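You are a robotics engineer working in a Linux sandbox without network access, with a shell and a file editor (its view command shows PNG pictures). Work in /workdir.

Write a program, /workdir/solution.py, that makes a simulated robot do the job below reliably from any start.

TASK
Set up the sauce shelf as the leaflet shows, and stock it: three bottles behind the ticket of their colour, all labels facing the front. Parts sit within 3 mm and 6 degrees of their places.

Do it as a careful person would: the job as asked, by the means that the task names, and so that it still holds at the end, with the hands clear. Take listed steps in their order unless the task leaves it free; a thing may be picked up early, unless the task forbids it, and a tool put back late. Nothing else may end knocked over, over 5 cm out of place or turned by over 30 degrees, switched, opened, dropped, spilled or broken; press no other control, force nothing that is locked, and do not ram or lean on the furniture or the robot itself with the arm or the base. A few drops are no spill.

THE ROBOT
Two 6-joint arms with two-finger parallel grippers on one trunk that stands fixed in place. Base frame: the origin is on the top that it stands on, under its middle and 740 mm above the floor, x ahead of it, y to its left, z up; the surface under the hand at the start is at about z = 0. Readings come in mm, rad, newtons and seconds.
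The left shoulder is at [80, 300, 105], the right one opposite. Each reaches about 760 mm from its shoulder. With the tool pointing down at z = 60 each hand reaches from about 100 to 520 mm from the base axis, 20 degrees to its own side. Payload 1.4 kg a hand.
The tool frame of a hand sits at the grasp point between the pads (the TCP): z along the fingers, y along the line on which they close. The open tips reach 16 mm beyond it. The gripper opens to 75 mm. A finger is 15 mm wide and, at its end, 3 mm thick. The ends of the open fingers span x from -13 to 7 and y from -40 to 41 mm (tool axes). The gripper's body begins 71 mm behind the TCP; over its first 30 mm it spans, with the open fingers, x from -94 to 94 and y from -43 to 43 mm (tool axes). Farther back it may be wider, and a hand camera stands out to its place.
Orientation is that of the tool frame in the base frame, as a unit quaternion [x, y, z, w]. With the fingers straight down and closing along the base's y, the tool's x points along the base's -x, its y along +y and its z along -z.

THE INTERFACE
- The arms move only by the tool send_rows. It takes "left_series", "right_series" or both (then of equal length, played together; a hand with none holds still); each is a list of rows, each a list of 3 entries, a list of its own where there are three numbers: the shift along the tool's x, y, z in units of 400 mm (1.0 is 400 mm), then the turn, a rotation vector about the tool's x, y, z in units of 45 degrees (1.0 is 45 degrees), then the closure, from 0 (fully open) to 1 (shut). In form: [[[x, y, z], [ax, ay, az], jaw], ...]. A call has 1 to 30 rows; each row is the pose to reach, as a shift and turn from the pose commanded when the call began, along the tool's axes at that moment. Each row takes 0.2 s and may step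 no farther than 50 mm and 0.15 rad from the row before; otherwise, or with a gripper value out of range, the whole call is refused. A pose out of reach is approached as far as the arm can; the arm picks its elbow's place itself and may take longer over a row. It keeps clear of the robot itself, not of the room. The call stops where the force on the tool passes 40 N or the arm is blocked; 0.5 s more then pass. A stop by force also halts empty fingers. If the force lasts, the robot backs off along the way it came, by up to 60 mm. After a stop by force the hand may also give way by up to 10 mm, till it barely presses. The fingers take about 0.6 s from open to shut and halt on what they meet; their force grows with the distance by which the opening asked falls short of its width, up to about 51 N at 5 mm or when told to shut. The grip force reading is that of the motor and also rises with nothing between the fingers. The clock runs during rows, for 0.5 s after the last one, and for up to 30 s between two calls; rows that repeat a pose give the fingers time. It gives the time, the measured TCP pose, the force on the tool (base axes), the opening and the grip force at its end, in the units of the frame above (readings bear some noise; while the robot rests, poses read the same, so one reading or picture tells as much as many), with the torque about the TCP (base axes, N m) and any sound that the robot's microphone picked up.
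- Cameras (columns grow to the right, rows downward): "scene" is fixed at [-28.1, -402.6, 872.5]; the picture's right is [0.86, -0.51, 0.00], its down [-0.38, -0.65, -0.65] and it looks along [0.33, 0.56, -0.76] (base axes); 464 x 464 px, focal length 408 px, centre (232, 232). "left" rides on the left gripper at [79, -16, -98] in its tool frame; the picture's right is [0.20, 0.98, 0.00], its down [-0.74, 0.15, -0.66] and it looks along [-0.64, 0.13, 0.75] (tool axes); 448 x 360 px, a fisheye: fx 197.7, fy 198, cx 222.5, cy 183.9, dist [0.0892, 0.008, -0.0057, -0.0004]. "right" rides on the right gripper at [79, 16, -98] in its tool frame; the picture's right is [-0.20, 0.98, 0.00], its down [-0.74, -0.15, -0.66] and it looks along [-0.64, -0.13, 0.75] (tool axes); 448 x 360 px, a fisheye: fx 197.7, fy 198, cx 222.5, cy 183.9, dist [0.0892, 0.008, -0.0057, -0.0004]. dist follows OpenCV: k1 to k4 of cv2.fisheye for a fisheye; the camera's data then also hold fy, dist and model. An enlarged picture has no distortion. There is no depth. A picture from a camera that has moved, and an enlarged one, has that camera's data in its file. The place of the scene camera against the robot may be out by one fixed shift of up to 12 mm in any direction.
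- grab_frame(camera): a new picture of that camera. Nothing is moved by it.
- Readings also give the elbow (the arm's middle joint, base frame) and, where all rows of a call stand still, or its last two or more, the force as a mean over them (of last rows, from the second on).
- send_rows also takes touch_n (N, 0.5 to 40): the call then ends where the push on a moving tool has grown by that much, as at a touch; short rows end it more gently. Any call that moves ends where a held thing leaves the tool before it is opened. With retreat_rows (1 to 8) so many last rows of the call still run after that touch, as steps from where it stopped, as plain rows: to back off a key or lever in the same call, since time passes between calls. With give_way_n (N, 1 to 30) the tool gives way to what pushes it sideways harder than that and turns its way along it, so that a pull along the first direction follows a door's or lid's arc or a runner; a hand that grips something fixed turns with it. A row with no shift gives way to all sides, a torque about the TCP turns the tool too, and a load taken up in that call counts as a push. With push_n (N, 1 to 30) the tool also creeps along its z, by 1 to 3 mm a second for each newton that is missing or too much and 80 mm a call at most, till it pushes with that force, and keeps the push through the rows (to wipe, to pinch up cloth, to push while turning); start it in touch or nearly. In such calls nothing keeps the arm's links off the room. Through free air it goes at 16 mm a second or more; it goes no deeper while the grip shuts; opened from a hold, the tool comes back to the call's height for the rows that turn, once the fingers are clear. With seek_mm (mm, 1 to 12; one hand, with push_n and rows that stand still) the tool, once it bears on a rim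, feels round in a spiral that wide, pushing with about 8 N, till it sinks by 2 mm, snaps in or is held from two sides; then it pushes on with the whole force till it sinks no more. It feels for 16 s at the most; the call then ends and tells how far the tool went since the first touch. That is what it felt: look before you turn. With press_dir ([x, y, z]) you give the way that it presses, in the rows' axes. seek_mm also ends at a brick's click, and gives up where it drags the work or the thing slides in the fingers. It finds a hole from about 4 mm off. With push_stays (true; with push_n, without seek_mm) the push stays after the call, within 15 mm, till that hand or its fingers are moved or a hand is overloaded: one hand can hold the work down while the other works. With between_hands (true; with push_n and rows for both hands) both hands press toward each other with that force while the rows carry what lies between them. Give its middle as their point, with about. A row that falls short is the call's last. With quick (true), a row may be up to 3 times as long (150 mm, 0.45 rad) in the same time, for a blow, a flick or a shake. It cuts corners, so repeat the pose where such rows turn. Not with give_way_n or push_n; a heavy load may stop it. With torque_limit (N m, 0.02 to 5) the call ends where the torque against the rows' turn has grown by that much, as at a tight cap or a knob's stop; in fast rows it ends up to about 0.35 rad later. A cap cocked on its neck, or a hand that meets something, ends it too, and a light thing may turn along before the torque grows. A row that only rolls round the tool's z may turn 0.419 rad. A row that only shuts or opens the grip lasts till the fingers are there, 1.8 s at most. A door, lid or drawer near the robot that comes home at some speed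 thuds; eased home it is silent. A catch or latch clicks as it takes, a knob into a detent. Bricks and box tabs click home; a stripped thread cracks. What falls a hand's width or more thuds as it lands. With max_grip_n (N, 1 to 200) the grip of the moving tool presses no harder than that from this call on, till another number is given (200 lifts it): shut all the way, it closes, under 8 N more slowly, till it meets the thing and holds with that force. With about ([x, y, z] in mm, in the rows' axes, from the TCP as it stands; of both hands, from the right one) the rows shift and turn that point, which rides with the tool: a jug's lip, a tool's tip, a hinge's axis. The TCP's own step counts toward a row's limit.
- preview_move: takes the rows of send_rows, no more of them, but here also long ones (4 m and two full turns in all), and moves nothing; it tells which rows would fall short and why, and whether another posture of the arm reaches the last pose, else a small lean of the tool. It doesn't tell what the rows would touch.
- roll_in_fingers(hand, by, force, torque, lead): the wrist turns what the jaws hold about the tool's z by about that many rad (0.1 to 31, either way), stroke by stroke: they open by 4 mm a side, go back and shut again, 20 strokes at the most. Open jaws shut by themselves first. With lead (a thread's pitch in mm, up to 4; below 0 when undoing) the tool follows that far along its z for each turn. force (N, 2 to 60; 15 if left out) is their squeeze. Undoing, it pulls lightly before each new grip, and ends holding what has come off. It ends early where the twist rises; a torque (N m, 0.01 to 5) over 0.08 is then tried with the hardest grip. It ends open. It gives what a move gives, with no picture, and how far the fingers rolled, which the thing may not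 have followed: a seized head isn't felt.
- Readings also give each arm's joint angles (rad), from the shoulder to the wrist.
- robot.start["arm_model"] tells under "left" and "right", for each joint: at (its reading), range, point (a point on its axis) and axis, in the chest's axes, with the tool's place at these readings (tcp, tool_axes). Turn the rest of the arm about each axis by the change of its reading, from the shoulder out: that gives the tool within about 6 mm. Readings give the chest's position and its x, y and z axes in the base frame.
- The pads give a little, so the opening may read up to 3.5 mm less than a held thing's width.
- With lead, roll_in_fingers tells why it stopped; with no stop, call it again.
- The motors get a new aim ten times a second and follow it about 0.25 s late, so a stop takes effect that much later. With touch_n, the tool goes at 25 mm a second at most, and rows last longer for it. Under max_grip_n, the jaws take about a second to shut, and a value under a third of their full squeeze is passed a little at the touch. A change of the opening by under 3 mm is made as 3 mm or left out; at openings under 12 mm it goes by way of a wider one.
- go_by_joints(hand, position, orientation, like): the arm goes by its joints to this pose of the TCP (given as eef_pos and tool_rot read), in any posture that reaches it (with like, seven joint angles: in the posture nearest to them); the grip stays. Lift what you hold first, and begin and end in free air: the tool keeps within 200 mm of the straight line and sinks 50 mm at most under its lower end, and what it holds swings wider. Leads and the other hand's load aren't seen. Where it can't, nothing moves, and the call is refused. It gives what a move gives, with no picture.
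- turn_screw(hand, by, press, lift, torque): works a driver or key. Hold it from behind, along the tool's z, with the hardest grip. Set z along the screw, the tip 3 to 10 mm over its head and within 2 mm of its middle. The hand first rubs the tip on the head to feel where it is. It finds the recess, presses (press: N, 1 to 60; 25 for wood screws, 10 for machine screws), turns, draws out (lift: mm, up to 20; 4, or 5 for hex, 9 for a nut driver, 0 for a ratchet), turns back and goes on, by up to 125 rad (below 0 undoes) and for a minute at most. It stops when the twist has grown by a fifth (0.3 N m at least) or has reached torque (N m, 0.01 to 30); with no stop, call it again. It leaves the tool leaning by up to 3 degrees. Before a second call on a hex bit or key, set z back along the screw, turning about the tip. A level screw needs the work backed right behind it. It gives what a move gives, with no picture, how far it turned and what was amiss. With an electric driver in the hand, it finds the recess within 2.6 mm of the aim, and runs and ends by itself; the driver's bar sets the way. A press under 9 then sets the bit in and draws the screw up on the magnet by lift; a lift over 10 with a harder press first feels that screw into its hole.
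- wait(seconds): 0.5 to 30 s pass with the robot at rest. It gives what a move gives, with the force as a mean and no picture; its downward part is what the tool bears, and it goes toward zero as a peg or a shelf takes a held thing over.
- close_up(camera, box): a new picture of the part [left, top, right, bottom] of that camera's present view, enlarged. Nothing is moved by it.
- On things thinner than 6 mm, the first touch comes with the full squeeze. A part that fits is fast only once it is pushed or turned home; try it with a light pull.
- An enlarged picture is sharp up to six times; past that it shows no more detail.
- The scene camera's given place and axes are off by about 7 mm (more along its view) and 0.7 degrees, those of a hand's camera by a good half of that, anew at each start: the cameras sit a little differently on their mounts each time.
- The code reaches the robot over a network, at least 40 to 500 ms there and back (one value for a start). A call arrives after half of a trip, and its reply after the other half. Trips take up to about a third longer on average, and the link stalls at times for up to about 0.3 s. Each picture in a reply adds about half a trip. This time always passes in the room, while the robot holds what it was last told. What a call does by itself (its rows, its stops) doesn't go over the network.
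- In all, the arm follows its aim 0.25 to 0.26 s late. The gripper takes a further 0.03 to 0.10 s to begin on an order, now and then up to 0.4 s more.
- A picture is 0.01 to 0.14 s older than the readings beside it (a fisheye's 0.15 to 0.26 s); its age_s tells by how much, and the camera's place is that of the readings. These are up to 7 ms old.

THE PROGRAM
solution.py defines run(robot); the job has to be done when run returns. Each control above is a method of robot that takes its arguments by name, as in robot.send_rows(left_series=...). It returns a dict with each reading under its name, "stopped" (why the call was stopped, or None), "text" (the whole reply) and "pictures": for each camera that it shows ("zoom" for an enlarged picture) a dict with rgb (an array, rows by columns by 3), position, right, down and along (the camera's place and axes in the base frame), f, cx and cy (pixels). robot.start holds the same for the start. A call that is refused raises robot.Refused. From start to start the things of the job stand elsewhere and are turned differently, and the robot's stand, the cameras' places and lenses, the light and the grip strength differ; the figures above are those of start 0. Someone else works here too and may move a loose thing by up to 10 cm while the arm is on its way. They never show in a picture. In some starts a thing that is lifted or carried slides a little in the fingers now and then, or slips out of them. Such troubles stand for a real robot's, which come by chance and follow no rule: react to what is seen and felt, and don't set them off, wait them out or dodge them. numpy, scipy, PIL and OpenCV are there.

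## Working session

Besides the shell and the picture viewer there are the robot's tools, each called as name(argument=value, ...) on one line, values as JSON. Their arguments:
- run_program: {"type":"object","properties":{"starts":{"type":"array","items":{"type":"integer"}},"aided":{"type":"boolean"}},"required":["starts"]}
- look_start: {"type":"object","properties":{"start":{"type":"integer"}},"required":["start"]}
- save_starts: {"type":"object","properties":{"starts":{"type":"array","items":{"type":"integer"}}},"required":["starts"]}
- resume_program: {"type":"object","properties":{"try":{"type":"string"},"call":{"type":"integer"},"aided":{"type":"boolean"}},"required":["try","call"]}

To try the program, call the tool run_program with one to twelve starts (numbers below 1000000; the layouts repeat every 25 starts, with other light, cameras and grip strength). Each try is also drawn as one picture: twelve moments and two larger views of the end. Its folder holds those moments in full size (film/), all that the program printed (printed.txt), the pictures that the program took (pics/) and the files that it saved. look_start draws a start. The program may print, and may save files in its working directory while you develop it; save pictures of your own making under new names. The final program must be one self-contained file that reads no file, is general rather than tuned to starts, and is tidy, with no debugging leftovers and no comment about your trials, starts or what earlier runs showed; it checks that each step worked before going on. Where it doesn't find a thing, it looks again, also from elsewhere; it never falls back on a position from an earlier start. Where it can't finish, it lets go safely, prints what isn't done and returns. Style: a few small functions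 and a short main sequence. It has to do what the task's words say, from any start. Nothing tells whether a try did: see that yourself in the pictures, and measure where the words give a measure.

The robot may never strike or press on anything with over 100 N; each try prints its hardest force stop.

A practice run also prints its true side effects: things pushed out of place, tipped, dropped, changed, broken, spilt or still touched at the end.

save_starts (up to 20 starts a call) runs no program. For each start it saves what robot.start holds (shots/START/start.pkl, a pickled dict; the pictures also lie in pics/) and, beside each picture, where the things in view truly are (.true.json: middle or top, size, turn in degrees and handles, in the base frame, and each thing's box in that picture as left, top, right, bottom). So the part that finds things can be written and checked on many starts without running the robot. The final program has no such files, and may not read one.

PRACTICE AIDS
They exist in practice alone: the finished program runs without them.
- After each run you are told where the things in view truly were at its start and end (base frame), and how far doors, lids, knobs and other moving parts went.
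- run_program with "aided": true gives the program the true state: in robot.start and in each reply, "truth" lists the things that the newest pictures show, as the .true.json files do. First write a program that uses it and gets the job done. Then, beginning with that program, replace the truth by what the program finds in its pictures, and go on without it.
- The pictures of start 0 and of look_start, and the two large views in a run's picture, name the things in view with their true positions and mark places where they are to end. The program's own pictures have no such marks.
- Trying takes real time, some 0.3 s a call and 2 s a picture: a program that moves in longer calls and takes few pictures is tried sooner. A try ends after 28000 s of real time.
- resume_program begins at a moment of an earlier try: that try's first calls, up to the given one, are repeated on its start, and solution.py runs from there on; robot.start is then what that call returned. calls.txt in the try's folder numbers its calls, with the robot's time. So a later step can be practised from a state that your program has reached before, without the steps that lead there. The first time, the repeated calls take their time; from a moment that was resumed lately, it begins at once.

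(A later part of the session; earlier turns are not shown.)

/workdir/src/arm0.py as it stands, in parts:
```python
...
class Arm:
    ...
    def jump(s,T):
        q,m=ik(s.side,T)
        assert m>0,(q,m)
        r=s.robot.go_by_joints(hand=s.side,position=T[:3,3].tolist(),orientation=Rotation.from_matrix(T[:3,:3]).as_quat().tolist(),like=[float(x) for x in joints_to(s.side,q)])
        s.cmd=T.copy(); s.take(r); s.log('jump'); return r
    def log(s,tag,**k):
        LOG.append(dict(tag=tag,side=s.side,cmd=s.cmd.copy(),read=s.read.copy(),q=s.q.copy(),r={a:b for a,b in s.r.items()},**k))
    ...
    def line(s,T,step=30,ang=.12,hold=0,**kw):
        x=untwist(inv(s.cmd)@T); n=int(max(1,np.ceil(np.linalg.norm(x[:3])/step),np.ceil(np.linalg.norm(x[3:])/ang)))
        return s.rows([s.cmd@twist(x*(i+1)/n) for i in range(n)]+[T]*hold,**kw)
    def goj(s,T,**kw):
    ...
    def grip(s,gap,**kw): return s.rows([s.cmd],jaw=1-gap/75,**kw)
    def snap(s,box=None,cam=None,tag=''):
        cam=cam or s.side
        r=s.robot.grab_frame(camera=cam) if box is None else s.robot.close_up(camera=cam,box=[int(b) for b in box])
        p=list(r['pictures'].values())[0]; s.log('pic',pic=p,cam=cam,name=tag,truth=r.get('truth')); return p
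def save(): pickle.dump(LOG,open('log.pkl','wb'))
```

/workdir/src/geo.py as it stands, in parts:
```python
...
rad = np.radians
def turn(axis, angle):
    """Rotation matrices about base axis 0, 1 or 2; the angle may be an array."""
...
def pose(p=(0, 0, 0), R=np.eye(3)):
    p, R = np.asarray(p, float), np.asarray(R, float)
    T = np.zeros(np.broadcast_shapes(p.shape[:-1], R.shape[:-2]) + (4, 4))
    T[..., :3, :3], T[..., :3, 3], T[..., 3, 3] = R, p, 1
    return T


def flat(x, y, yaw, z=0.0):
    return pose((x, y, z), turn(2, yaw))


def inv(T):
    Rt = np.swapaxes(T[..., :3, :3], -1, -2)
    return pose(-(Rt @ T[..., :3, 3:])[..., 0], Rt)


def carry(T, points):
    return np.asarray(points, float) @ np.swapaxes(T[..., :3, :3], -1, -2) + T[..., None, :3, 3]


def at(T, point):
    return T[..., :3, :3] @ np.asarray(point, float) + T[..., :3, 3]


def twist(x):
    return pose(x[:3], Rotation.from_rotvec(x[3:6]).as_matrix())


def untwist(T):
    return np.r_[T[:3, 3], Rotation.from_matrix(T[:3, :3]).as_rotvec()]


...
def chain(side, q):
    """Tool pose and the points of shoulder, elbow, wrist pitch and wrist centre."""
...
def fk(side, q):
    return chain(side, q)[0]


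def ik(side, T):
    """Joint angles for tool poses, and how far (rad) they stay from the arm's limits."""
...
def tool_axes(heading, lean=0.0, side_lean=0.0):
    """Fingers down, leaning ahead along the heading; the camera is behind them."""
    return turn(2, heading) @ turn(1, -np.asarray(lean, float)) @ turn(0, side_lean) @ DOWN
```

View /workdir/tmp/a.png

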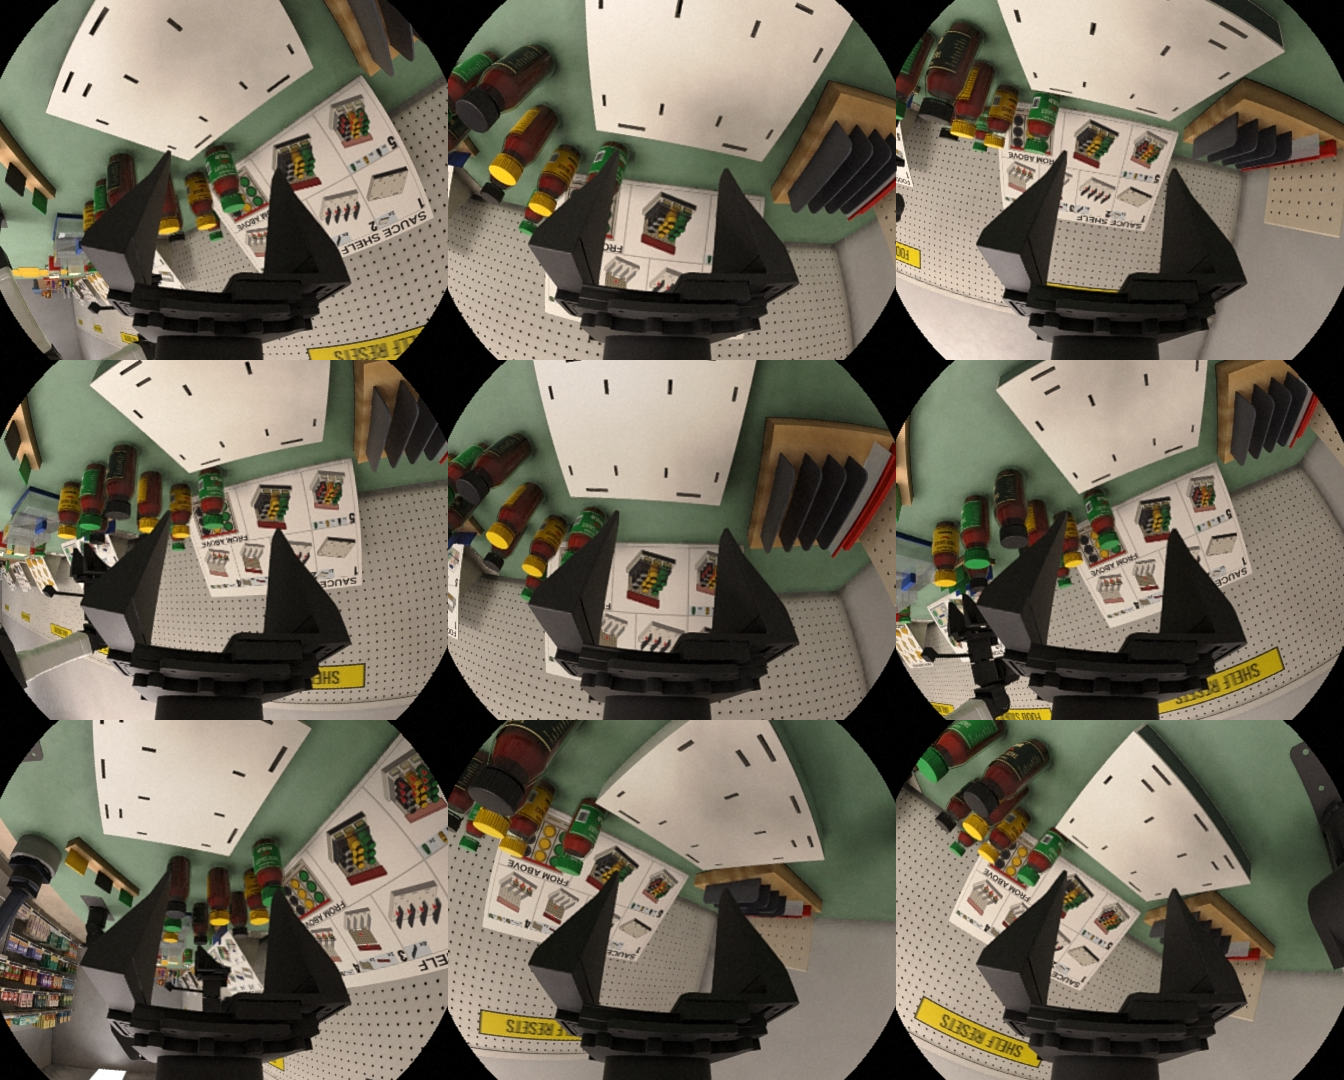

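```bash
cd /workdir/src; cat > vis0.py <<'E'
from geo import *
import cv2
from scipy.ndimage import map_coordinates

class Picture:
    def __init__(s,d,T=None):
        s.rgb=d['rgb']; s.f=np.array([d['f'],d.get('fy',d['f'])]); s.c=np.array([d['cx'],d['cy']]); s.dist=d.get('dist')
        R=Rotation.from_matrix(np.array([d['right'],d['down'],d['along']]).T).as_matrix()
        s.given=pose(d['position'],R); s.T=s.given if T is None else T
        s.grey=s.rgb.astype(np.float32).mean(2)
        s.off=0.5
    def pix(s,P):
        P=np.asarray(P,float)
        if s.dist is None:
            return P[...,:2]/np.maximum(P[...,2:],1e-3)*s.f+s.c-s.off
        r=np.hypot(P[...,0],P[...,1])+1e-9; t=np.minimum(np.arctan2(r,P[...,2]),1.5)
        return P[...,:2]*(t*np.polyval([*s.dist[::-1],1],t*t)/r)[...,None]*s.f+s.c-s.off
    def see(s,P): return s.pix(carry(inv(s.T),np.reshape(P,(-1,3)))).reshape(np.shape(P)[:-1]+(2,))
    def ray(s,uv):
        m=(np.asarray(uv,float)+s.off-s.c)/s.f
        if s.dist is None: d=np.concatenate([m,np.ones_like(m[...,:1])],-1)
        else:
            td=np.linalg.norm(m,axis=-1,keepdims=True)+1e-9; t=td.copy()
            for _ in range(12): t=td/np.polyval([*s.dist[::-1],1],t*t)
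            d=np.concatenate([m/td*np.sin(t),np.cos(t)],-1)
        return d/np.linalg.norm(d,axis=-1,keepdims=True)
    def plane(s,T,x,y,img=None):
        X,Y=np.meshgrid(x,y); uv=s.see(at(T,[0,0,0])+X[...,None]*T[:3,0]+Y[...,None]*T[:3,1]).astype(np.float32)
        return cv2.remap(s.rgb if img is None else img,uv[...,0],uv[...,1],cv2.INTER_LINEAR)

SLOTS=[(x,y,4,15) for x in(-96,-32,32,96) for y in(57.5,-42.5)]+[(x,88.7,33,6) for x in(-64,64)]+[(x,-73,17,4) for x in(-64,64)]+[(x,-92.3,25,4) for x in(-64,0,64)]
def rect_edges(x,y,w,h,z,step,sign=1,m=.9):
    out=[]
    for d,n,l,o in(((1,0),(0,1),w,h),((1,0),(0,-1),w,h),((0,1),(1,0),h,w),((0,1),(-1,0),h,w)):
        k=max(1,int((l-2*m)/step))
        for t in ((np.arange(k)+.5)/k-.5)*(l-2*m):
            out.append([x+d[0]*t+n[0]*o/2,y+d[1]*t+n[1]*o/2,z,d[0],d[1],0,sign*n[0],sign*n[1],0])
    return out
def deck_edges(slots=SLOTS):
    E=[];ids=[]
    for i,s in enumerate(slots): e=rect_edges(*s,36,2.); E+=e; ids+=[i]*len(e)
    e=rect_edges(0,0,220,205,36,6,-1,3); E+=e; ids+=[99]*len(e)
    return np.array(E,float),np.array(ids)
def find_edges(pic,C,E,w):
    P=carry(C,E[:,:3]); uv=pic.pix(P); t=pic.pix(P+E[:,3:6]@C[:3,:3].T*.1)-uv; b=pic.pix(P+E[:,6:9]@C[:3,:3].T*.1)-uv
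    t/=np.linalg.norm(t,axis=1,keepdims=True)+1e-9; n=np.c_[-t[:,1],t[:,0]]; n*=np.sign((n*b).sum(1))[:,None]
    s=np.arange(-w-1.5,w+1.51,.25); q=uv[:,None]+s[None,:,None]*n[:,None]
    prof=map_coordinates(pic.grey,[q[...,1],q[...,0]],order=1,cval=np.nan)
    g=prof[:,8:]-prof[:,:-8]; ss=s[4:-4]
    ok=np.isfinite(g).all(1)&(P[:,2]>10); g=np.nan_to_num(g)
    k=np.argmax(g[:,2:-2]*np.exp(-.5*(ss[2:-2]/(1.5*w))**2),1)+2; i=np.arange(len(k))
    a,b_,c=g[i,k-2],g[i,k],g[i,k+2]
    d=ss[k]+.5*np.clip(.5*(a-c)/np.minimum(a-2*b_+c,-1e-6),-1,1)
    ok&=(b_>25)&(k>2)&(k<len(ss)-3)
    return uv+d[:,None]*n,n,ok
def fit(pic,C,E,ws=(5,3,2,2)):
    bias=0
    for w in ws:
        m,n,ok=find_edges(pic,C,E,w)
        if ok.sum()<30: return None
        for it in range(4):
            res=lambda C:((pic.pix(carry(C,E[ok,:3]))-m[ok])*n[ok]).sum(1)
            r=res(C); J=np.array([(res(C@twist(np.eye(6)[i]*h))-r)/h for i,h in enumerate([.01]*3+[1e-4]*3)]+[np.ones(len(r))]).T
            r=r+bias; wt=1/(1+(r/(w*.15))**2)
            H=J.T@(J*wt[:,None]); x=-np.linalg.solve(H+np.eye(7)*1e-6,J.T@(wt*r)); C=C@twist(x); bias+=x[6]
    full=np.full(len(E),np.nan); full[ok]=r
    return C,dict(n=ok.sum(),rms=np.sqrt((wt*r*r).sum()/wt.sum()),bias=bias,inl=(np.abs(r)<.5).sum(),H=H,m=m,nn=n,ok=ok,r=full)
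def coarse(pic,D,span=8):
    g=np.arange(-160,160.1,1.)
    im=pic.plane(D@pose((0,0,36)),g,g,pic.grey)
    cl=cv2.morphologyEx(im,cv2.MORPH_CLOSE,np.ones((13,13)))
    th=np.clip(cl-im,0,90)*(cl>110); th=cv2.GaussianBlur(th.astype(np.float32),(0,0),2.5)
    best=(-1e9,)
    for a in rad(np.arange(-span,span+1,2)):
      for sc in(.93,1,1.07):
        t=np.zeros((250,250),np.float32); R=turn(2,a)[:2,:2]*sc
        for x,y,w,h in SLOTS:
            cv2.fillConvexPoly(t,np.int32(((np.array([[-w,-h],[w,-h],[w,h],[-w,h]])/2+[x,y])@R.T+125)*16),1,shift=4)
        t=cv2.GaussianBlur(t,(0,0),2); t-=cv2.GaussianBlur(t,(0,0),8)
        r=cv2.matchTemplate(th,t,cv2.TM_CCORR); _,v,_,l=cv2.minMaxLoc(r)
        if v>best[0]: best=(v,a,sc,l)
    v,a,sc,l=best
    D2=D@flat(l[0]+125-160,l[1]+125-160,a); p=at(D2,[0,0,36]); c=pic.T[:3,3]
    return pose((c+(p-c)/sc)-p)@D2
E
cd ..; cat > tmp/cal1.py <<'E'
import sys; sys.path.insert(0,'src')
from vis0 import *
import pickle
np.set_printoptions(precision=2,suppress=True,linewidth=200)
E,ids=deck_edges(); D=flat(288,204,rad(-94)); out={}
for run in ['0','25','50']:
    L=[l for l in pickle.load(open(f'runs/006_start{run}/log.pkl','rb')) if l['tag']=='pic']; out[run]=[]
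    for l in L:
        pic=Picture(l['pic']); D2=coarse(pic,D); f=fit(pic,inv(pic.T)@D2,E,(7,5,3,2,2))
        if f is None: print('none'); continue
        C,i=f; Ttrue=D@inv(C); x=untwist(inv(pic.given)@Ttrue)
        if run=='0' : print(i['n'],i['inl'],'%.2f %.2f'%(i['rms'],i['bias']),x[:3],np.degrees(x[3:]),(ik('left',l['cmd'])[0]-l['q'])*1000,untwist(inv(l['read'])@pic.given)[:3])
        if i['inl']>.6*i['n'] and i['n']>100: out[run].append(dict(q=l['q'],read=l['read'],given=pic.given,C=C,i=i,cmd=l['cmd'],pic=l['pic'],force=l['r']['left_wrist_force']))
    print(run,len(out[run]))
pickle.dump(out,open('tmp/cal.pkl','wb'))
E
python3 tmp/cal1.py
```

```text
332 330 0.14 -0.09 [-3.1   0.01 -2.93] [-1.01  1.04  2.18] [ -3.45 -12.32   9.58 -13.15   6.54  -9.68] [ 79.   -16.26 -97.74]
276 270 0.16 -0.06 [-2.02 -6.01 -1.96] [-2.4   0.06  1.98] [  4.     8.84 -10.92  15.56 -12.4    9.16] [ 78.82 -16.28 -98.  ]
325 309 0.18 0.02 [-1.57 -2.15 -1.87] [-2.5  -0.18  0.67] [-10.74  -2.1    8.8  -10.98  17.54  17.69] [ 79.01 -16.27 -97.91]
297 295 0.13 -0.06 [-3.19 -2.24 -2.83] [-1.91  0.52  1.99] [  2.18   8.41 -12.27  11.61  -7.92  -3.48] [ 78.87 -16.2  -98.25]
274 271 0.15 -0.08 [-1.98 -4.78 -2.35] [-1.96  0.48  2.37] [  4.18   8.59  -6.22   9.13 -10.55   4.62] [ 78.56 -16.22 -97.99]
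318 317 0.13 -0.04 [-5.1  -3.36 -2.59] [-2.56  0.65  1.3 ] [-7.81 -8.8   8.21 18.8  15.01 13.28] [ 78.8  -16.23 -97.89]
316 313 0.17 -0.02 [-3.33  1.68 -2.71] [0.99 0.44 2.71] [  5.65   9.21 -11.55  -6.9   -8.75  -7.6 ] [ 78.78 -16.52 -98.17]
408 387 0.17 0.00 [-1.57 -4.2  -3.41] [-2.35 -1.39 -0.55] [-4.71 -9.02  3.56 -6.99 10.78 15.18] [ 79.06 -16.29 -98.11]
417 384 0.19 -0.01 [-0.41 -4.79 -2.83] [-2.4  -1.5   0.07] [  7.6   -7.44   7.52 -11.98  -6.59 -12.02] [ 78.76 -16.08 -97.75]
420 414 0.16 -0.00 [-0.11 -6.1  -2.55] [-2.4  -1.43 -0.24] [ -7.04  12.33 -16.31  18.71   6.77  11.27] [ 78.83 -16.3  -98.43]
324 321 0.17 -0.03 [ 2.31 -4.9  -1.84] [-2.43 -1.57  0.14] [  4.4    6.09   8.62 -12.4   -5.69  -7.55] [ 78.77 -16.1  -97.5 ]
378 376 0.13 -0.10 [-3.58 -2.13 -2.3 ] [-1.58  1.15  2.03] [ -1.92   8.14 -10.11  11.4    5.33  -9.95] [ 78.88 -16.4  -97.62]
405 405 0.15 -0.07 [-4.04  0.92 -2.95] [-0.49  1.32  2.49] [-1.61  6.8  -7.86  8.51 -6.79 -7.17] [ 79.11 -16.37 -97.8 ]
376 362 0.17 -0.04 [-2.01  1.4  -3.84] [0.62 0.44 2.62] [  2.51  -7.99  11.46 -15.47  -9.41  -9.42] [ 78.73 -16.34 -97.58]
413 412 0.14 -0.05 [ 2.19 -5.4  -0.83] [-2.37 -0.93  1.23] [  8.46   9.27 -10.99  11.08   0.46   1.23] [ 78.87 -15.96 -98.41]
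405 405 0.15 -0.09 [-3.   -1.51 -2.76] [-0.75  1.1   2.46] [ -3.85   8.33 -11.44  12.05   9.14  -8.29] [ 79.16 -16.29 -98.04]
346 341 0.13 -0.03 [-0.51 -4.11 -2.42] [-2.53 -0.96  0.18] [ -6.02 -10.61   7.41 -12.19   9.05   5.66] [ 78.62 -16.08 -97.89]
386 372 0.17 -0.03 [-1.55  0.95 -3.75] [0.83 0.15 2.58] [  6.04  11.38   6.49 -11.35 -12.05  -9.17] [ 78.71 -16.33 -97.85]
321 321 0.14 -0.06 [-1.12 -2.51 -3.75] [-1.02  0.65  2.53] [ -8.04  -5.35   3.49 -18.64  12.12  13.32] [ 78.98 -16.09 -97.9 ]
304 304 0.17 -0.08 [ 0.9  -5.37 -1.05] [-1.93 -0.14  2.17] [  6.2   12.5  -14.96  15.15   6.97   5.38] [ 78.74 -16.26 -98.12]
336 332 0.17 -0.03 [ 0.84 -5.03 -1.03] [-2.47 -0.7   0.88] [ -6.77  -8.31   9.63 -14.71   7.86   8.15] [ 78.78 -15.95 -97.94]
385 358 0.18 -0.03 [-0.45 -3.72 -3.21] [-2.11 -1.5  -0.55] [ -4.59  -1.4  -16.5   16.09   7.02   8.93] [ 78.78 -15.63 -97.87]
412 405 0.16 -0.02 [-1.99  1.95 -3.35] [1.17 0.19 2.55] [  2.89  10.95 -12.2   10.22 -10.76  -9.69] [ 78.9  -16.55 -97.91]
414 410 0.15 -0.07 [-3.28  0.57 -3.53] [-0.19  1.18  2.4 ] [-11.29  -1.59  -9.19  17.47   9.21  12.56] [ 78.85 -16.26 -97.67]
405 392 0.17 -0.06 [ 3.58 -4.65  0.36] [-2.26 -1.8   0.56] [ 0.22 -8.27  5.93 10.28 -7.56 13.78] [ 78.6  -16.33 -97.73]
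420 418 0.14 -0.07 [-1.1  -4.03 -2.25] [-1.52  0.83  2.48] [ -1.89  -9.54  -8.71 -12.24 -11.77 -12.95] [ 78.73 -16.57 -97.75]
290 290 0.14 -0.06 [ 0.75 -3.46 -3.21] [-1.19  0.39  2.38] [ -1.55   9.19  -9.67 -11.49  -3.82  -8.53] [ 78.98 -15.97 -97.89]
365 356 0.16 -0.04 [-2.97 -2.43 -1.84] [-2.54  0.37  1.19] [ -0.38  -7.86   7.08 -12.63   3.92  -0.2 ] [ 78.97 -16.32 -98.06]
376 361 0.18 -0.01 [-2.45 -1.33 -2.43] [-1.26  0.72  2.4 ] [  8.09  -4.42   9.78 -16.41 -12.47  -7.06] [ 78.55 -16.18 -98.2 ]
416 413 0.15 -0.06 [-0.34 -3.28 -2.6 ] [-0.2   0.41  3.02] [ 2.17  8.78 -8.91  6.09 -6.26 -6.45] [ 78.94 -16.29 -98.26]
400 395 0.16 -0.03 [-2.52  3.04 -3.74] [0.9  0.91 2.2 ] [ -6.11   6.23 -12.8   -9.92  11.18 -11.62] [ 78.65 -16.97 -97.97]
409 397 0.16 -0.03 [-1.03 -5.85 -2.28] [-2.7  -0.86  0.34] [ -8.26  10.09 -12.43  10.98  10.33  13.61] [ 78.9  -16.18 -98.  ]
318 314 0.14 -0.09 [-3.08 -1.64 -1.81] [-0.83  0.74  2.65] [  9.44 -10.12   7.29 -13.37  -8.92 -13.94] [ 79.01 -16.54 -97.92]
323 322 0.14 0.00 [-1.5  -2.2  -2.83] [-1.83  0.16  1.81] [ 6.34 -0.52  4.35 14.71  4.1   3.65] [ 79.1  -16.19 -97.86]
324 320 0.17 -0.04 [ 0.54 -4.03 -1.74] [-2.44 -1.02  0.12] [ -3.95   8.17 -10.53  12.05   8.01   9.37] [ 78.62 -16.31 -97.64]
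310 303 0.17 -0.05 [ 3.59 -5.18 -0.42] [-2.37 -1.17  1.  ] [  7.88  12.37 -15.82 -13.1   -9.02  -8.44] [ 78.2  -16.17 -97.74]
0 36
25 36
50 36
```

```bash
cd /workdir; cat > tmp/cal2.py <<'E'
import sys; sys.path.insert(0,'src')
from vis0 import *
import pickle
from scipy.optimize import least_squares
np.set_printoptions(precision=2,suppress=True,linewidth=200)
data=pickle.load(open('tmp/cal.pkl','rb'))
CAM=pose([78.8,-16.25,-97.95],Rotation.from_matrix(np.array([[20.26,97.92,0],[-73.85,15.3,-65.66],[-64.3,13.3,75.42]]).T/100).as_matrix())
def grav(q):
    def U(q):
        T,P=chain('left',q); com=at(T,[-30,0,-100])
        return 1.2*(P[0,2]+P[1,2])/2+.9*(P[1,2]+P[2,2])/2+.4*P[2,2]+.4*P[3,2]+.8*com[2]
    return np.array([-(U(q+np.eye(6)[i]*1e-4)-U(q))/1e-4 for i in range(6)])*9.81e-3
for run,L in data.items():
    Q=np.array([ik('left',l['given']@inv(CAM))[0] for l in L]); Q=(Q+np.array([l['q'] for l in L])+np.array([ik('left',l['read'])[0] for l in L]))/3
    G=np.array([grav(q) for q in Q]); Er=np.array([ik('left',l['cmd'])[0] for l in L])-Q
    for mode in ['off','sag','sag+play','sag+fric']:
        def res(x,full=False):
            D=flat(288+x[0],204+x[1],rad(-94+x[2])); C=CAM@twist(np.r_[x[3:6],rad(x[6:9])]); r=[]
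            dq=x[9:15]+0*G
            if 'sag' in mode: dq=dq+G*x[15:21]
            if 'play' in mode: dq=dq+np.tanh(G/.03)*x[21:27]
            if 'fric' in mode: dq=dq+np.clip(Er/.008,-1,1)*x[21:27]
            T=fk('left',Q+rad(dq))@C
            for l,t in zip(L,T):
                e=untwist(inv(l['C'])@inv(t)@D); r.append(np.r_[e[:3],np.degrees(e[3:])*3])
            r=np.array(r)
            if full: return r
            return np.r_[r.ravel(),x[:3]/.5*.3,x[3:6]/3*.3,x[6:9]/.4*.3,x[9:]/3*.3]
        s=least_squares(res,np.zeros(27)); r=res(s.x,True); x=s.x
        print(run,mode,'rms',r.std(0)/[1,1,1,3,3,3],'deck',x[:3],'cam',x[3:9],'\n      off',x[9:15],'sag',x[15:21],'x',x[21:27])
print(G.min(0),G.max(0))
E
python3 tmp/cal2.py
```

```text
0 off rms [0.53 0.35 0.38 0.08 0.13 0.13] deck [ 2.48 -0.9  -0.56] cam [-2.05 -0.89 -2.29 -0.34  0.07  0.18] 
      off [-1.28 -0.46  0.39 -1.14  2.08 -0.51] sag [0. 0. 0. 0. 0. 0.] x [0. 0. 0. 0. 0. 0.]
0 sag rms [0.5  0.27 0.33 0.1  0.14 0.13] deck [ 1.79 -0.6  -0.57] cam [-2.07 -0.35 -2.81 -0.34  0.07  0.19] 
      off [-1.28 -0.75  1.96 -1.38  2.08 -0.52] sag [ 0.    0.04 -0.25  0.37 -0.07  1.69] x [0. 0. 0. 0. 0. 0.]
0 sag+play rms [0.48 0.27 0.33 0.09 0.14 0.13] deck [ 1.76 -0.59 -0.56] cam [-2.08 -0.35 -2.82 -0.34  0.07  0.19] 
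      off [-1.28 -0.76  1.   -1.86  2.08 -0.51] sag [-0.    0.04 -0.25  0.38 -0.58  1.92] x [ 0.    0.    1.    0.48  0.08 -0.01]
0 sag+fric rms [0.42 0.3  0.31 0.09 0.12 0.09] deck [ 1.88 -0.63 -0.59] cam [-2.01 -0.33 -2.91 -0.36  0.06  0.18] 
      off [-1.29 -0.7   1.9  -1.39  2.08 -0.54] sag [ 0.    0.04 -0.24  0.34 -0.13  0.71] x [-0.14 -0.02 -0.02 -0.02 -0.07 -0.04]
25 off rms [0.46 0.43 0.41 0.09 0.12 0.12] deck [ 2.63 -0.98 -0.46] cam [-4.69 -2.92  5.73 -0.29 -0.14  0.12] 
      off [-1.24 -0.48  0.51 -1.22  2.07 -0.45] sag [0. 0. 0. 0. 0. 0.] x [0. 0. 0. 0. 0. 0.]
25 sag rms [0.44 0.37 0.36 0.1  0.13 0.12] deck [ 1.93 -0.69 -0.47] cam [-4.71 -2.56  5.34 -0.29 -0.14  0.12] 
      off [-1.23 -0.78  1.76 -1.39  2.07 -0.46] sag [-0.    0.05 -0.19  0.34  0.02  1.56] x [0. 0. 0. 0. 0. 0.]
25 sag+play rms [0.42 0.37 0.36 0.1  0.12 0.12] deck [ 1.92 -0.68 -0.47] cam [-4.71 -2.58  5.35 -0.3  -0.14  0.12] 
      off [-1.23 -0.79  0.87 -2.15  2.07 -0.45] sag [ 0.    0.05 -0.19  0.34 -0.32  0.12] x [-0.    0.01  0.87  0.77  0.05  0.06]
25 sag+fric rms [0.31 0.34 0.33 0.09 0.11 0.09] deck [ 1.97 -0.7  -0.5 ] cam [-4.67 -2.44  5.12 -0.31 -0.15  0.11] 
      off [-1.22 -0.75  2.03 -1.43  2.07 -0.48] sag [-0.    0.05 -0.24  0.29  0.14  0.09] x [-0.15 -0.02 -0.01 -0.04 -0.04 -0.06]
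50 off rms [0.85 0.83 0.7  0.18 0.22 0.3 ] deck [ 2.5  -0.9  -0.57] cam [ -2.03   3.44 -10.31  -0.08  -0.12   0.02] 
      off [-1.27 -0.46  0.58 -1.25  2.1  -0.11] sag [0. 0. 0. 0. 0. 0.] x [0. 0. 0. 0. 0. 0.]
50 sag rms [0.79 0.78 0.6  0.19 0.22 0.27] deck [ 1.39 -0.43 -0.57] cam [ -2.     2.93 -10.32  -0.1   -0.11   0.02] 
      off [-1.25 -0.87  1.71 -1.21  2.09 -0.1 ] sag [ 0.    0.07 -0.21  0.46  0.37  7.41] x [0. 0. 0. 0. 0. 0.]
50 sag+play rms [0.76 0.78 0.6  0.19 0.22 0.26] deck [ 1.33 -0.41 -0.56] cam [ -2.02   2.94 -10.37  -0.1   -0.11   0.02] 
      off [-1.25 -0.85  0.99 -2.84  2.09 -0.09] sag [-0.    0.07 -0.26  0.48  0.01 -5.18] x [-0.   -0.05  0.99  1.62  0.05  0.52]
50 sag+fric rms [0.74 0.73 0.58 0.16 0.19 0.18] deck [ 1.22 -0.36 -0.56] cam [ -2.02   2.97 -10.43  -0.11  -0.1    0.03] 
      off [-1.23 -0.93  1.95 -1.21  2.08 -0.14] sag [ 0.    0.07 -0.25  0.37  0.13  4.86] x [-0.09 -0.02 -0.03 -0.07 -0.13 -0.24]
[-0.   -0.08  5.01  0.08 -0.23 -0.04] [-0.    5.48  5.66  0.76  0.23  0.04]
```

```bash
cd /workdir; cat > solution.py <<'E'
import sys; sys.path.insert(0,'/workdir/src')
from arm0 import *
from vis0 import *
OFF=rad(np.array([-1.28,-0.46,0.39,-1.14,2.08,-0.51]))
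def C(T):
    q,m=ik('left',T); assert m>0,(np.round(q,2),m); return fk('left',q-OFF)
def servo(L,T,n=3):
    qt=ik('left',C(T))[0]
    for i in range(n):
        e=qt-L.q; qc=qt+np.where(np.abs(e)>.002,np.sign(e)*np.array([.006,.008,.009,.011,.008,.009]),ik('left',L.cmd)[0]-qt)
        L.rows([fk('left',qc)]); print('servo',np.round(e*1000),np.round((qt-L.q)*1000))
def zoom(L,robot,p,half,tag):
    sc=Picture(robot.start['pictures']['scene']); uv=sc.see(np.array(p,float)); h=half*sc.f[0]/np.linalg.norm(p-sc.T[:3,3])
    L.snap(np.clip([uv[0]-h,uv[1]-h,uv[0]+h,uv[1]+h],0,464),cam='scene',tag=tag)
def face(p,cam,axis,flip=1):
    best=None; v=cam-p; v/=np.linalg.norm(v)
    for h in np.arange(-3.1,3.1,.05):
      for le in np.arange(-.3,1.6,.05):
        for sl in np.arange(-1.2,1.21,.1):
            pass
def facing(p,cam,axis):
    H,Le,S=np.meshgrid(np.arange(-3.1,3.1,.05),np.arange(-.3,1.6,.05),np.arange(-1.2,1.21,.1))
    R=tool_axes(H.ravel(),Le.ravel(),S.ravel()); T=pose(p,R); v=cam-p; v/=np.linalg.norm(v)
    q,m=ik('left',T); sc=np.where(m>.12,np.abs(R[:,:,axis]@v)-.1*np.abs(q[:,4])-.1*np.abs(q[:,5]),-9); k=sc.argmax(); print('facing',R[k][:,axis]@v,q[k].round(2)); return T[k]
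def run(robot):
    L=Arm(robot,'left'); cam=robot.start['pictures']['scene']['position']
    L.jump(pose((330,260,150),tool_axes(0,rad(10))))
    p=np.array([380,180,300.])
    for ax in (1,0):
        T=facing(p,cam,ax); L.goj(C(T))
        for gap in(75,20):
            L.grip(gap); zoom(L,robot,at(T,[0,0,-70]),150,'grip%d_%d'%(ax,gap)); L.snap(tag='own')
    show=facing(p,cam,1)
    for name,x,y,top,lean,gap in [('div',387,381,77,10,22),('fence',369,516,71,10,22),('head',364,557,55,10,30),('back',358,601,181,35,25)]:
        R=tool_axes(rad(7),rad(lean)); G=pose((x,y,top-6),R)
        L.goj(C(pose((0,0,max(60,215-top) if name!='back' else 60))@pose((x,y-(0 if name=='back' else 0),top-6),tool_axes(rad(7),rad(lean+25 if name!='back' else lean)))),jaw=1-gap/75)
        L.goj(C(pose((0,0,35))@G)); servo(L,pose((0,0,35))@G,2); L.snap(tag=name+'_over'); 
        L.line(C(G),step=10); servo(L,G,1); L.snap(tag=name+'_at')
        L.grip(0); print(name,L.gap,L.force); L.snap(tag=name+'_held')
        L.line(C(pose((0,0,45))@G),step=10); L.snap(tag=name+'_up'); L.snap([120,0,330,210],tag=name+'_upz'); print(L.gap,L.force)
        mid=pose((x,y,max(top+80,230)),tool_axes(rad(7),rad(40))); L.goj(C(mid))
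        sh=pose((0,0,70 if name=='back' else 0))@show
        L.goj(C(sh)); zoom(L,robot,at(sh,[0,0,20 if name!='back' else 70]),125 if name!='back' else 160,name+'_show'); L.snap(tag=name+'_own'); print(L.gap,L.force)
        if name=='head':
            T=pose((380,150,330),tool_axes(rad(-50),rad(95))); L.goj(C(T)); zoom(L,robot,at(T,[0,0,20]),125,name+'_show2');L.goj(C(sh))
        L.goj(C(mid)); L.goj(C(pose((0,0,45))@G)); servo(L,pose((0,0,45))@G,2); L.line(C(G),step=5); print('back',L.force,L.read[:3,3]-C(G)[:3,3]); L.grip(gap); L.line(C(pose((0,0,45))@G),step=15); L.goj(C(mid))
        save()
E
cat > tmp/mont.py <<'E'
import sys,pickle,numpy as np,cv2
from PIL import Image
def mont(ims,out='tmp/a.png',cols=3,size=464):
    rows=(len(ims)+cols-1)//cols; W=np.zeros((rows*size,cols*size,3),np.uint8)
    for i,(n,m) in enumerate(ims):
        s=min(size/m.shape[0],size/m.shape[1]); m=cv2.resize(m,None,fx=s,fy=s,interpolation=cv2.INTER_CUBIC if s>1 else cv2.INTER_AREA) if abs(s-1)>.04 else m.copy()
        cv2.putText(m,str(n),(4,18),0,.6,(255,0,255),2); m=m[:size,:size]
        W[i//cols*size:i//cols*size+m.shape[0],i%cols*size:i%cols*size+m.shape[1]]=m
    Image.fromarray(W).save(out)
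if __name__=='__main__':
    L=[l for l in pickle.load(open(sys.argv[1]+'/log.pkl','rb')) if l['tag']=='pic']
    print([l['name'] for l in L])
    mont([(l['name'],l['pic']['rgb']) for l in L if any(k in l['name'] for k in sys.argv[2:])])
E
```

```text
(no output)
```

run_program(starts=[0])

```text
start 0: the program crashed; ended at 143 s after 107 calls; force stops 1, the hardest at 40 N; side effects: none; picture: runs/007_start0/film.png
truly, at the start (base frame, mm): shelf deck middle [288.0, 204.0, 18.0], turned -94.0 degrees; lane divider middle [387.0, 381.0, 48.0], turned 7.0 degrees; lane divider middle [382.0, 414.0, 48.0], turned 7.0 degrees; lane divider middle [378.0, 448.0, 48.0], turned 7.0 degrees; lane divider middle [373.0, 482.0, 48.0], turned 7.0 degrees; front fence middle [369.0, 516.0, 45.0], turned 7.0 degrees; back board middle [358.0, 601.0, 94.0], turned 7.0 degrees; header sign middle [364.0, 557.0, 30.0], turned 7.0 degrees; price ticket middle [186.0, -116.0, 30.0], turned -60.0 degrees; mild sauce bottle middle [305.0, -75.0, 59.0], turned -55.0 degrees; mild sauce bottle middle [452.0, 94.0, 59.0], turned -144.0 degrees; mild sauce bottle middle [607.0, -103.0, 59.0], turned -105.0 degrees; price ticket middle [108.0, 19.0, 30.0], turned -60.0 degrees; medium sauce bottle middle [305.0, -174.0, 59.0], turned -146.0 degrees; medium sauce bottle middle [392.0, -12.0, 59.0], turned -13.0 degrees; medium sauce bottle middle [469.0, 7.0, 59.0], turned -160.0 degrees
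truly, at the end (base frame, mm): shelf deck middle [288.0, 204.0, 18.0], turned -94.0 degrees; lane divider middle [386.0, 380.0, 48.0], turned 7.0 degrees; lane divider middle [382.0, 414.0, 48.0], turned 7.0 degrees; lane divider middle [378.0, 448.0, 48.0], turned 7.0 degrees; lane divider middle [373.0, 482.0, 48.0], turned 7.0 degrees; front fence middle [370.0, 517.0, 45.0], turned 7.0 degrees; back board middle [358.0, 601.0, 94.0], turned 7.0 degrees; header sign middle [364.0, 587.0, 56.0], turned 9.0 degrees; price ticket middle [186.0, -116.0, 30.0], turned -60.0 degrees; mild sauce bottle middle [305.0, -75.0, 59.0], turned -55.0 degrees; mild sauce bottle middle [452.0, 94.0, 59.0], turned -144.0 degrees; mild sauce bottle middle [607.0, -103.0, 59.0], turned -105.0 degrees; price ticket middle [108.0, 19.0, 30.0], turned -60.0 degrees; medium sauce bottle middle [305.0, -174.0, 59.0], turned -146.0 degrees; medium sauce bottle middle [392.0, -12.0, 59.0], turned -13.0 degrees; medium sauce bottle middle [469.0, 7.0, 59.0], turned -160.0 degrees
9 -0.5  2.5]
2.1 [-1.3  0.2 -2.2]
2.1 [-6.4 -0.6 -5.6]
servo [ -7.  14. -21.  19.   8.   5.] [  0.   5. -12.  10.  -3.   1.]
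servo [  0.   5. -12.  10.  -3.   1.] [ 0.  2. -5.  1.  3. -2.]
back [ 3.5  0.5 10.5] [-1.14657541 -0.04309459 12.42289693]
servo [ -8.  15. -13.  11.   9.   9.] [ 1.  1.  1.  3. -0. -1.]
servo [ 1.  1.  1.  3. -0. -1.] [ 1.  1.  1.  3. -0. -1.]
servo [ -1.  10.   3. -10.   4.   1.] [ -5.   4. -11.   6.   2.   1.]
fence 2.7 [-0.8 -1.1  0.5]
2.7 [ 2.4  0.7 -1.4]
2.7 [4.9 0.7 2.6]
servo [ -6.  14. -18.  11.  13.   6.] [ 1.  7. -8.  3.  2. -1.]
servo [ 1.  7. -8.  3.  2. -1.] [ 2.  5. -6.  1.  2. -1.]
back [1.6 0.9 4.8] [-1.69616068 -0.31511633 10.21128825]
servo [ -5.  59.  20.  -4. -12.   8.] [ -2.  55.  23. -10. -17.   3.]
servo [ -2.  55.  23. -10. -17.   3.] [ -2.  55.  21.  -8. -19.   3.]
servo [  7.   3.  21. -38. -28.  -2.] [  2.  -2.   7. -13. -10.  -2.]
head 11.2 [2.7 0.3 3.6]
11.2 [ 4.6  2.2 -2.1]
11.2 [-0.7  1.5 -2.6]
servo [-12.  39.  12.  -2. -17.   8.] [ -9.  37.  10.  -2. -24.   0.]
servo [ -9.  37.  10.  -2. -24.   0.] [ -9.  37.  12.  -2. -24.   0.]
back [-1.7 -1.4 21.9] [-2.13117839 20.37520376 57.42657713]
STOP stopped in row 1 (left hand): the force on the tool passed its limit at 40 N (the readings are from after the stop); the commanded pose is now the measured one ['stops so far: 1, the hardest at 40 N', 'stopped in row 1 (left hand): the force on the tool passed its limit at 40 N (the readings are from after the stop); the commanded pose is now the measured one']
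servo [ 23.  64.  83. -54. -63. -12.] [ 20.  64.  62. -37. -59.  -7.]
servo [ 20.  64.  62. -37. -59.  -7.] [ 20.  66.  62. -37. -59.  -7.]
servo [ 20.  75.  64. -47. -59.  -7.] [ 16.  75.  50. -31. -57.  -4.]
back 0.0 [2.2 0.9 0.9]
0.0 [-3.8 -4.5 -6. ]
Traceback (most recent call last):
  File "solution.py", line 43, in run
    L.goj(C(sh)); zoom(L,robot,at(sh,[0,0,20 if name!='back' else 70]),125 if name!='back' else 160,name+'_show'); L.snap(tag=name+'_own'); print(L.gap,L.force)
          ~^^^^
  File "solution.py", line 6, in C
    q,m=ik('left',T); assert m>0,(np.round(q,2),m); return fk('left',q-OFF)
                             ^^^
AssertionError: (array([-0.04,  0.32,  0.54,  1.69, -0.71, -0.01]), np.float64(-0.15527551306338405))
```

```bash
cd /workdir; python3 tmp/mont.py runs/007_start0 grip show
```

```text
['grip1_75', 'own', 'grip1_20', 'own', 'grip0_75', 'own', 'grip0_20', 'own', 'div_over', 'div_at', 'div_held', 'div_up', 'div_upz', 'div_show', 'div_own', 'fence_over', 'fence_at', 'fence_held', 'fence_up', 'fence_upz', 'fence_show', 'fence_own', 'head_over', 'head_at', 'head_held', 'head_up', 'head_upz', 'head_show', 'head_own', 'head_show2']
```

View /workdir/tmp/a.png

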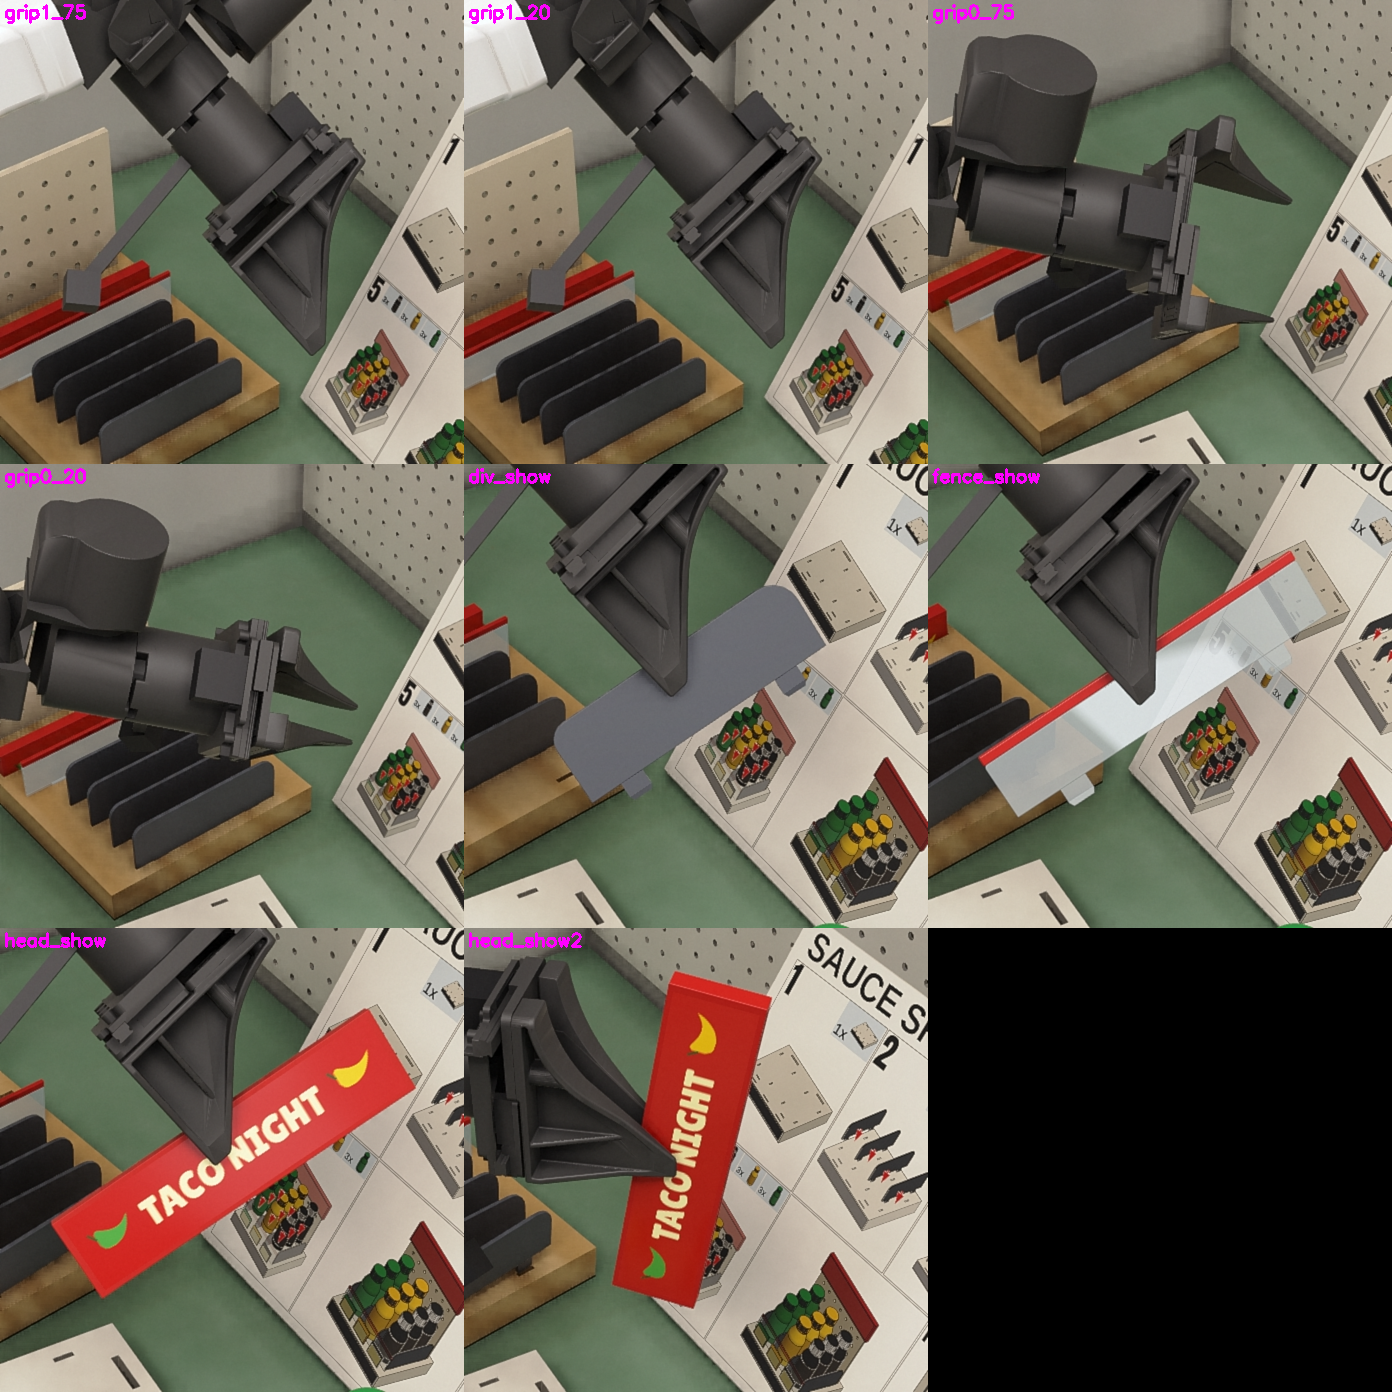

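```bash
cd /workdir; python3 tmp/mont.py runs/007_start0 div_over div_held div_up fence_up head_up div_own
```

```text
['grip1_75', 'own', 'grip1_20', 'own', 'grip0_75', 'own', 'grip0_20', 'own', 'div_over', 'div_at', 'div_held', 'div_up', 'div_upz', 'div_show', 'div_own', 'fence_over', 'fence_at', 'fence_held', 'fence_up', 'fence_upz', 'fence_show', 'fence_own', 'head_over', 'head_at', 'head_held', 'head_up', 'head_upz', 'head_show', 'head_own', 'head_show2']
```

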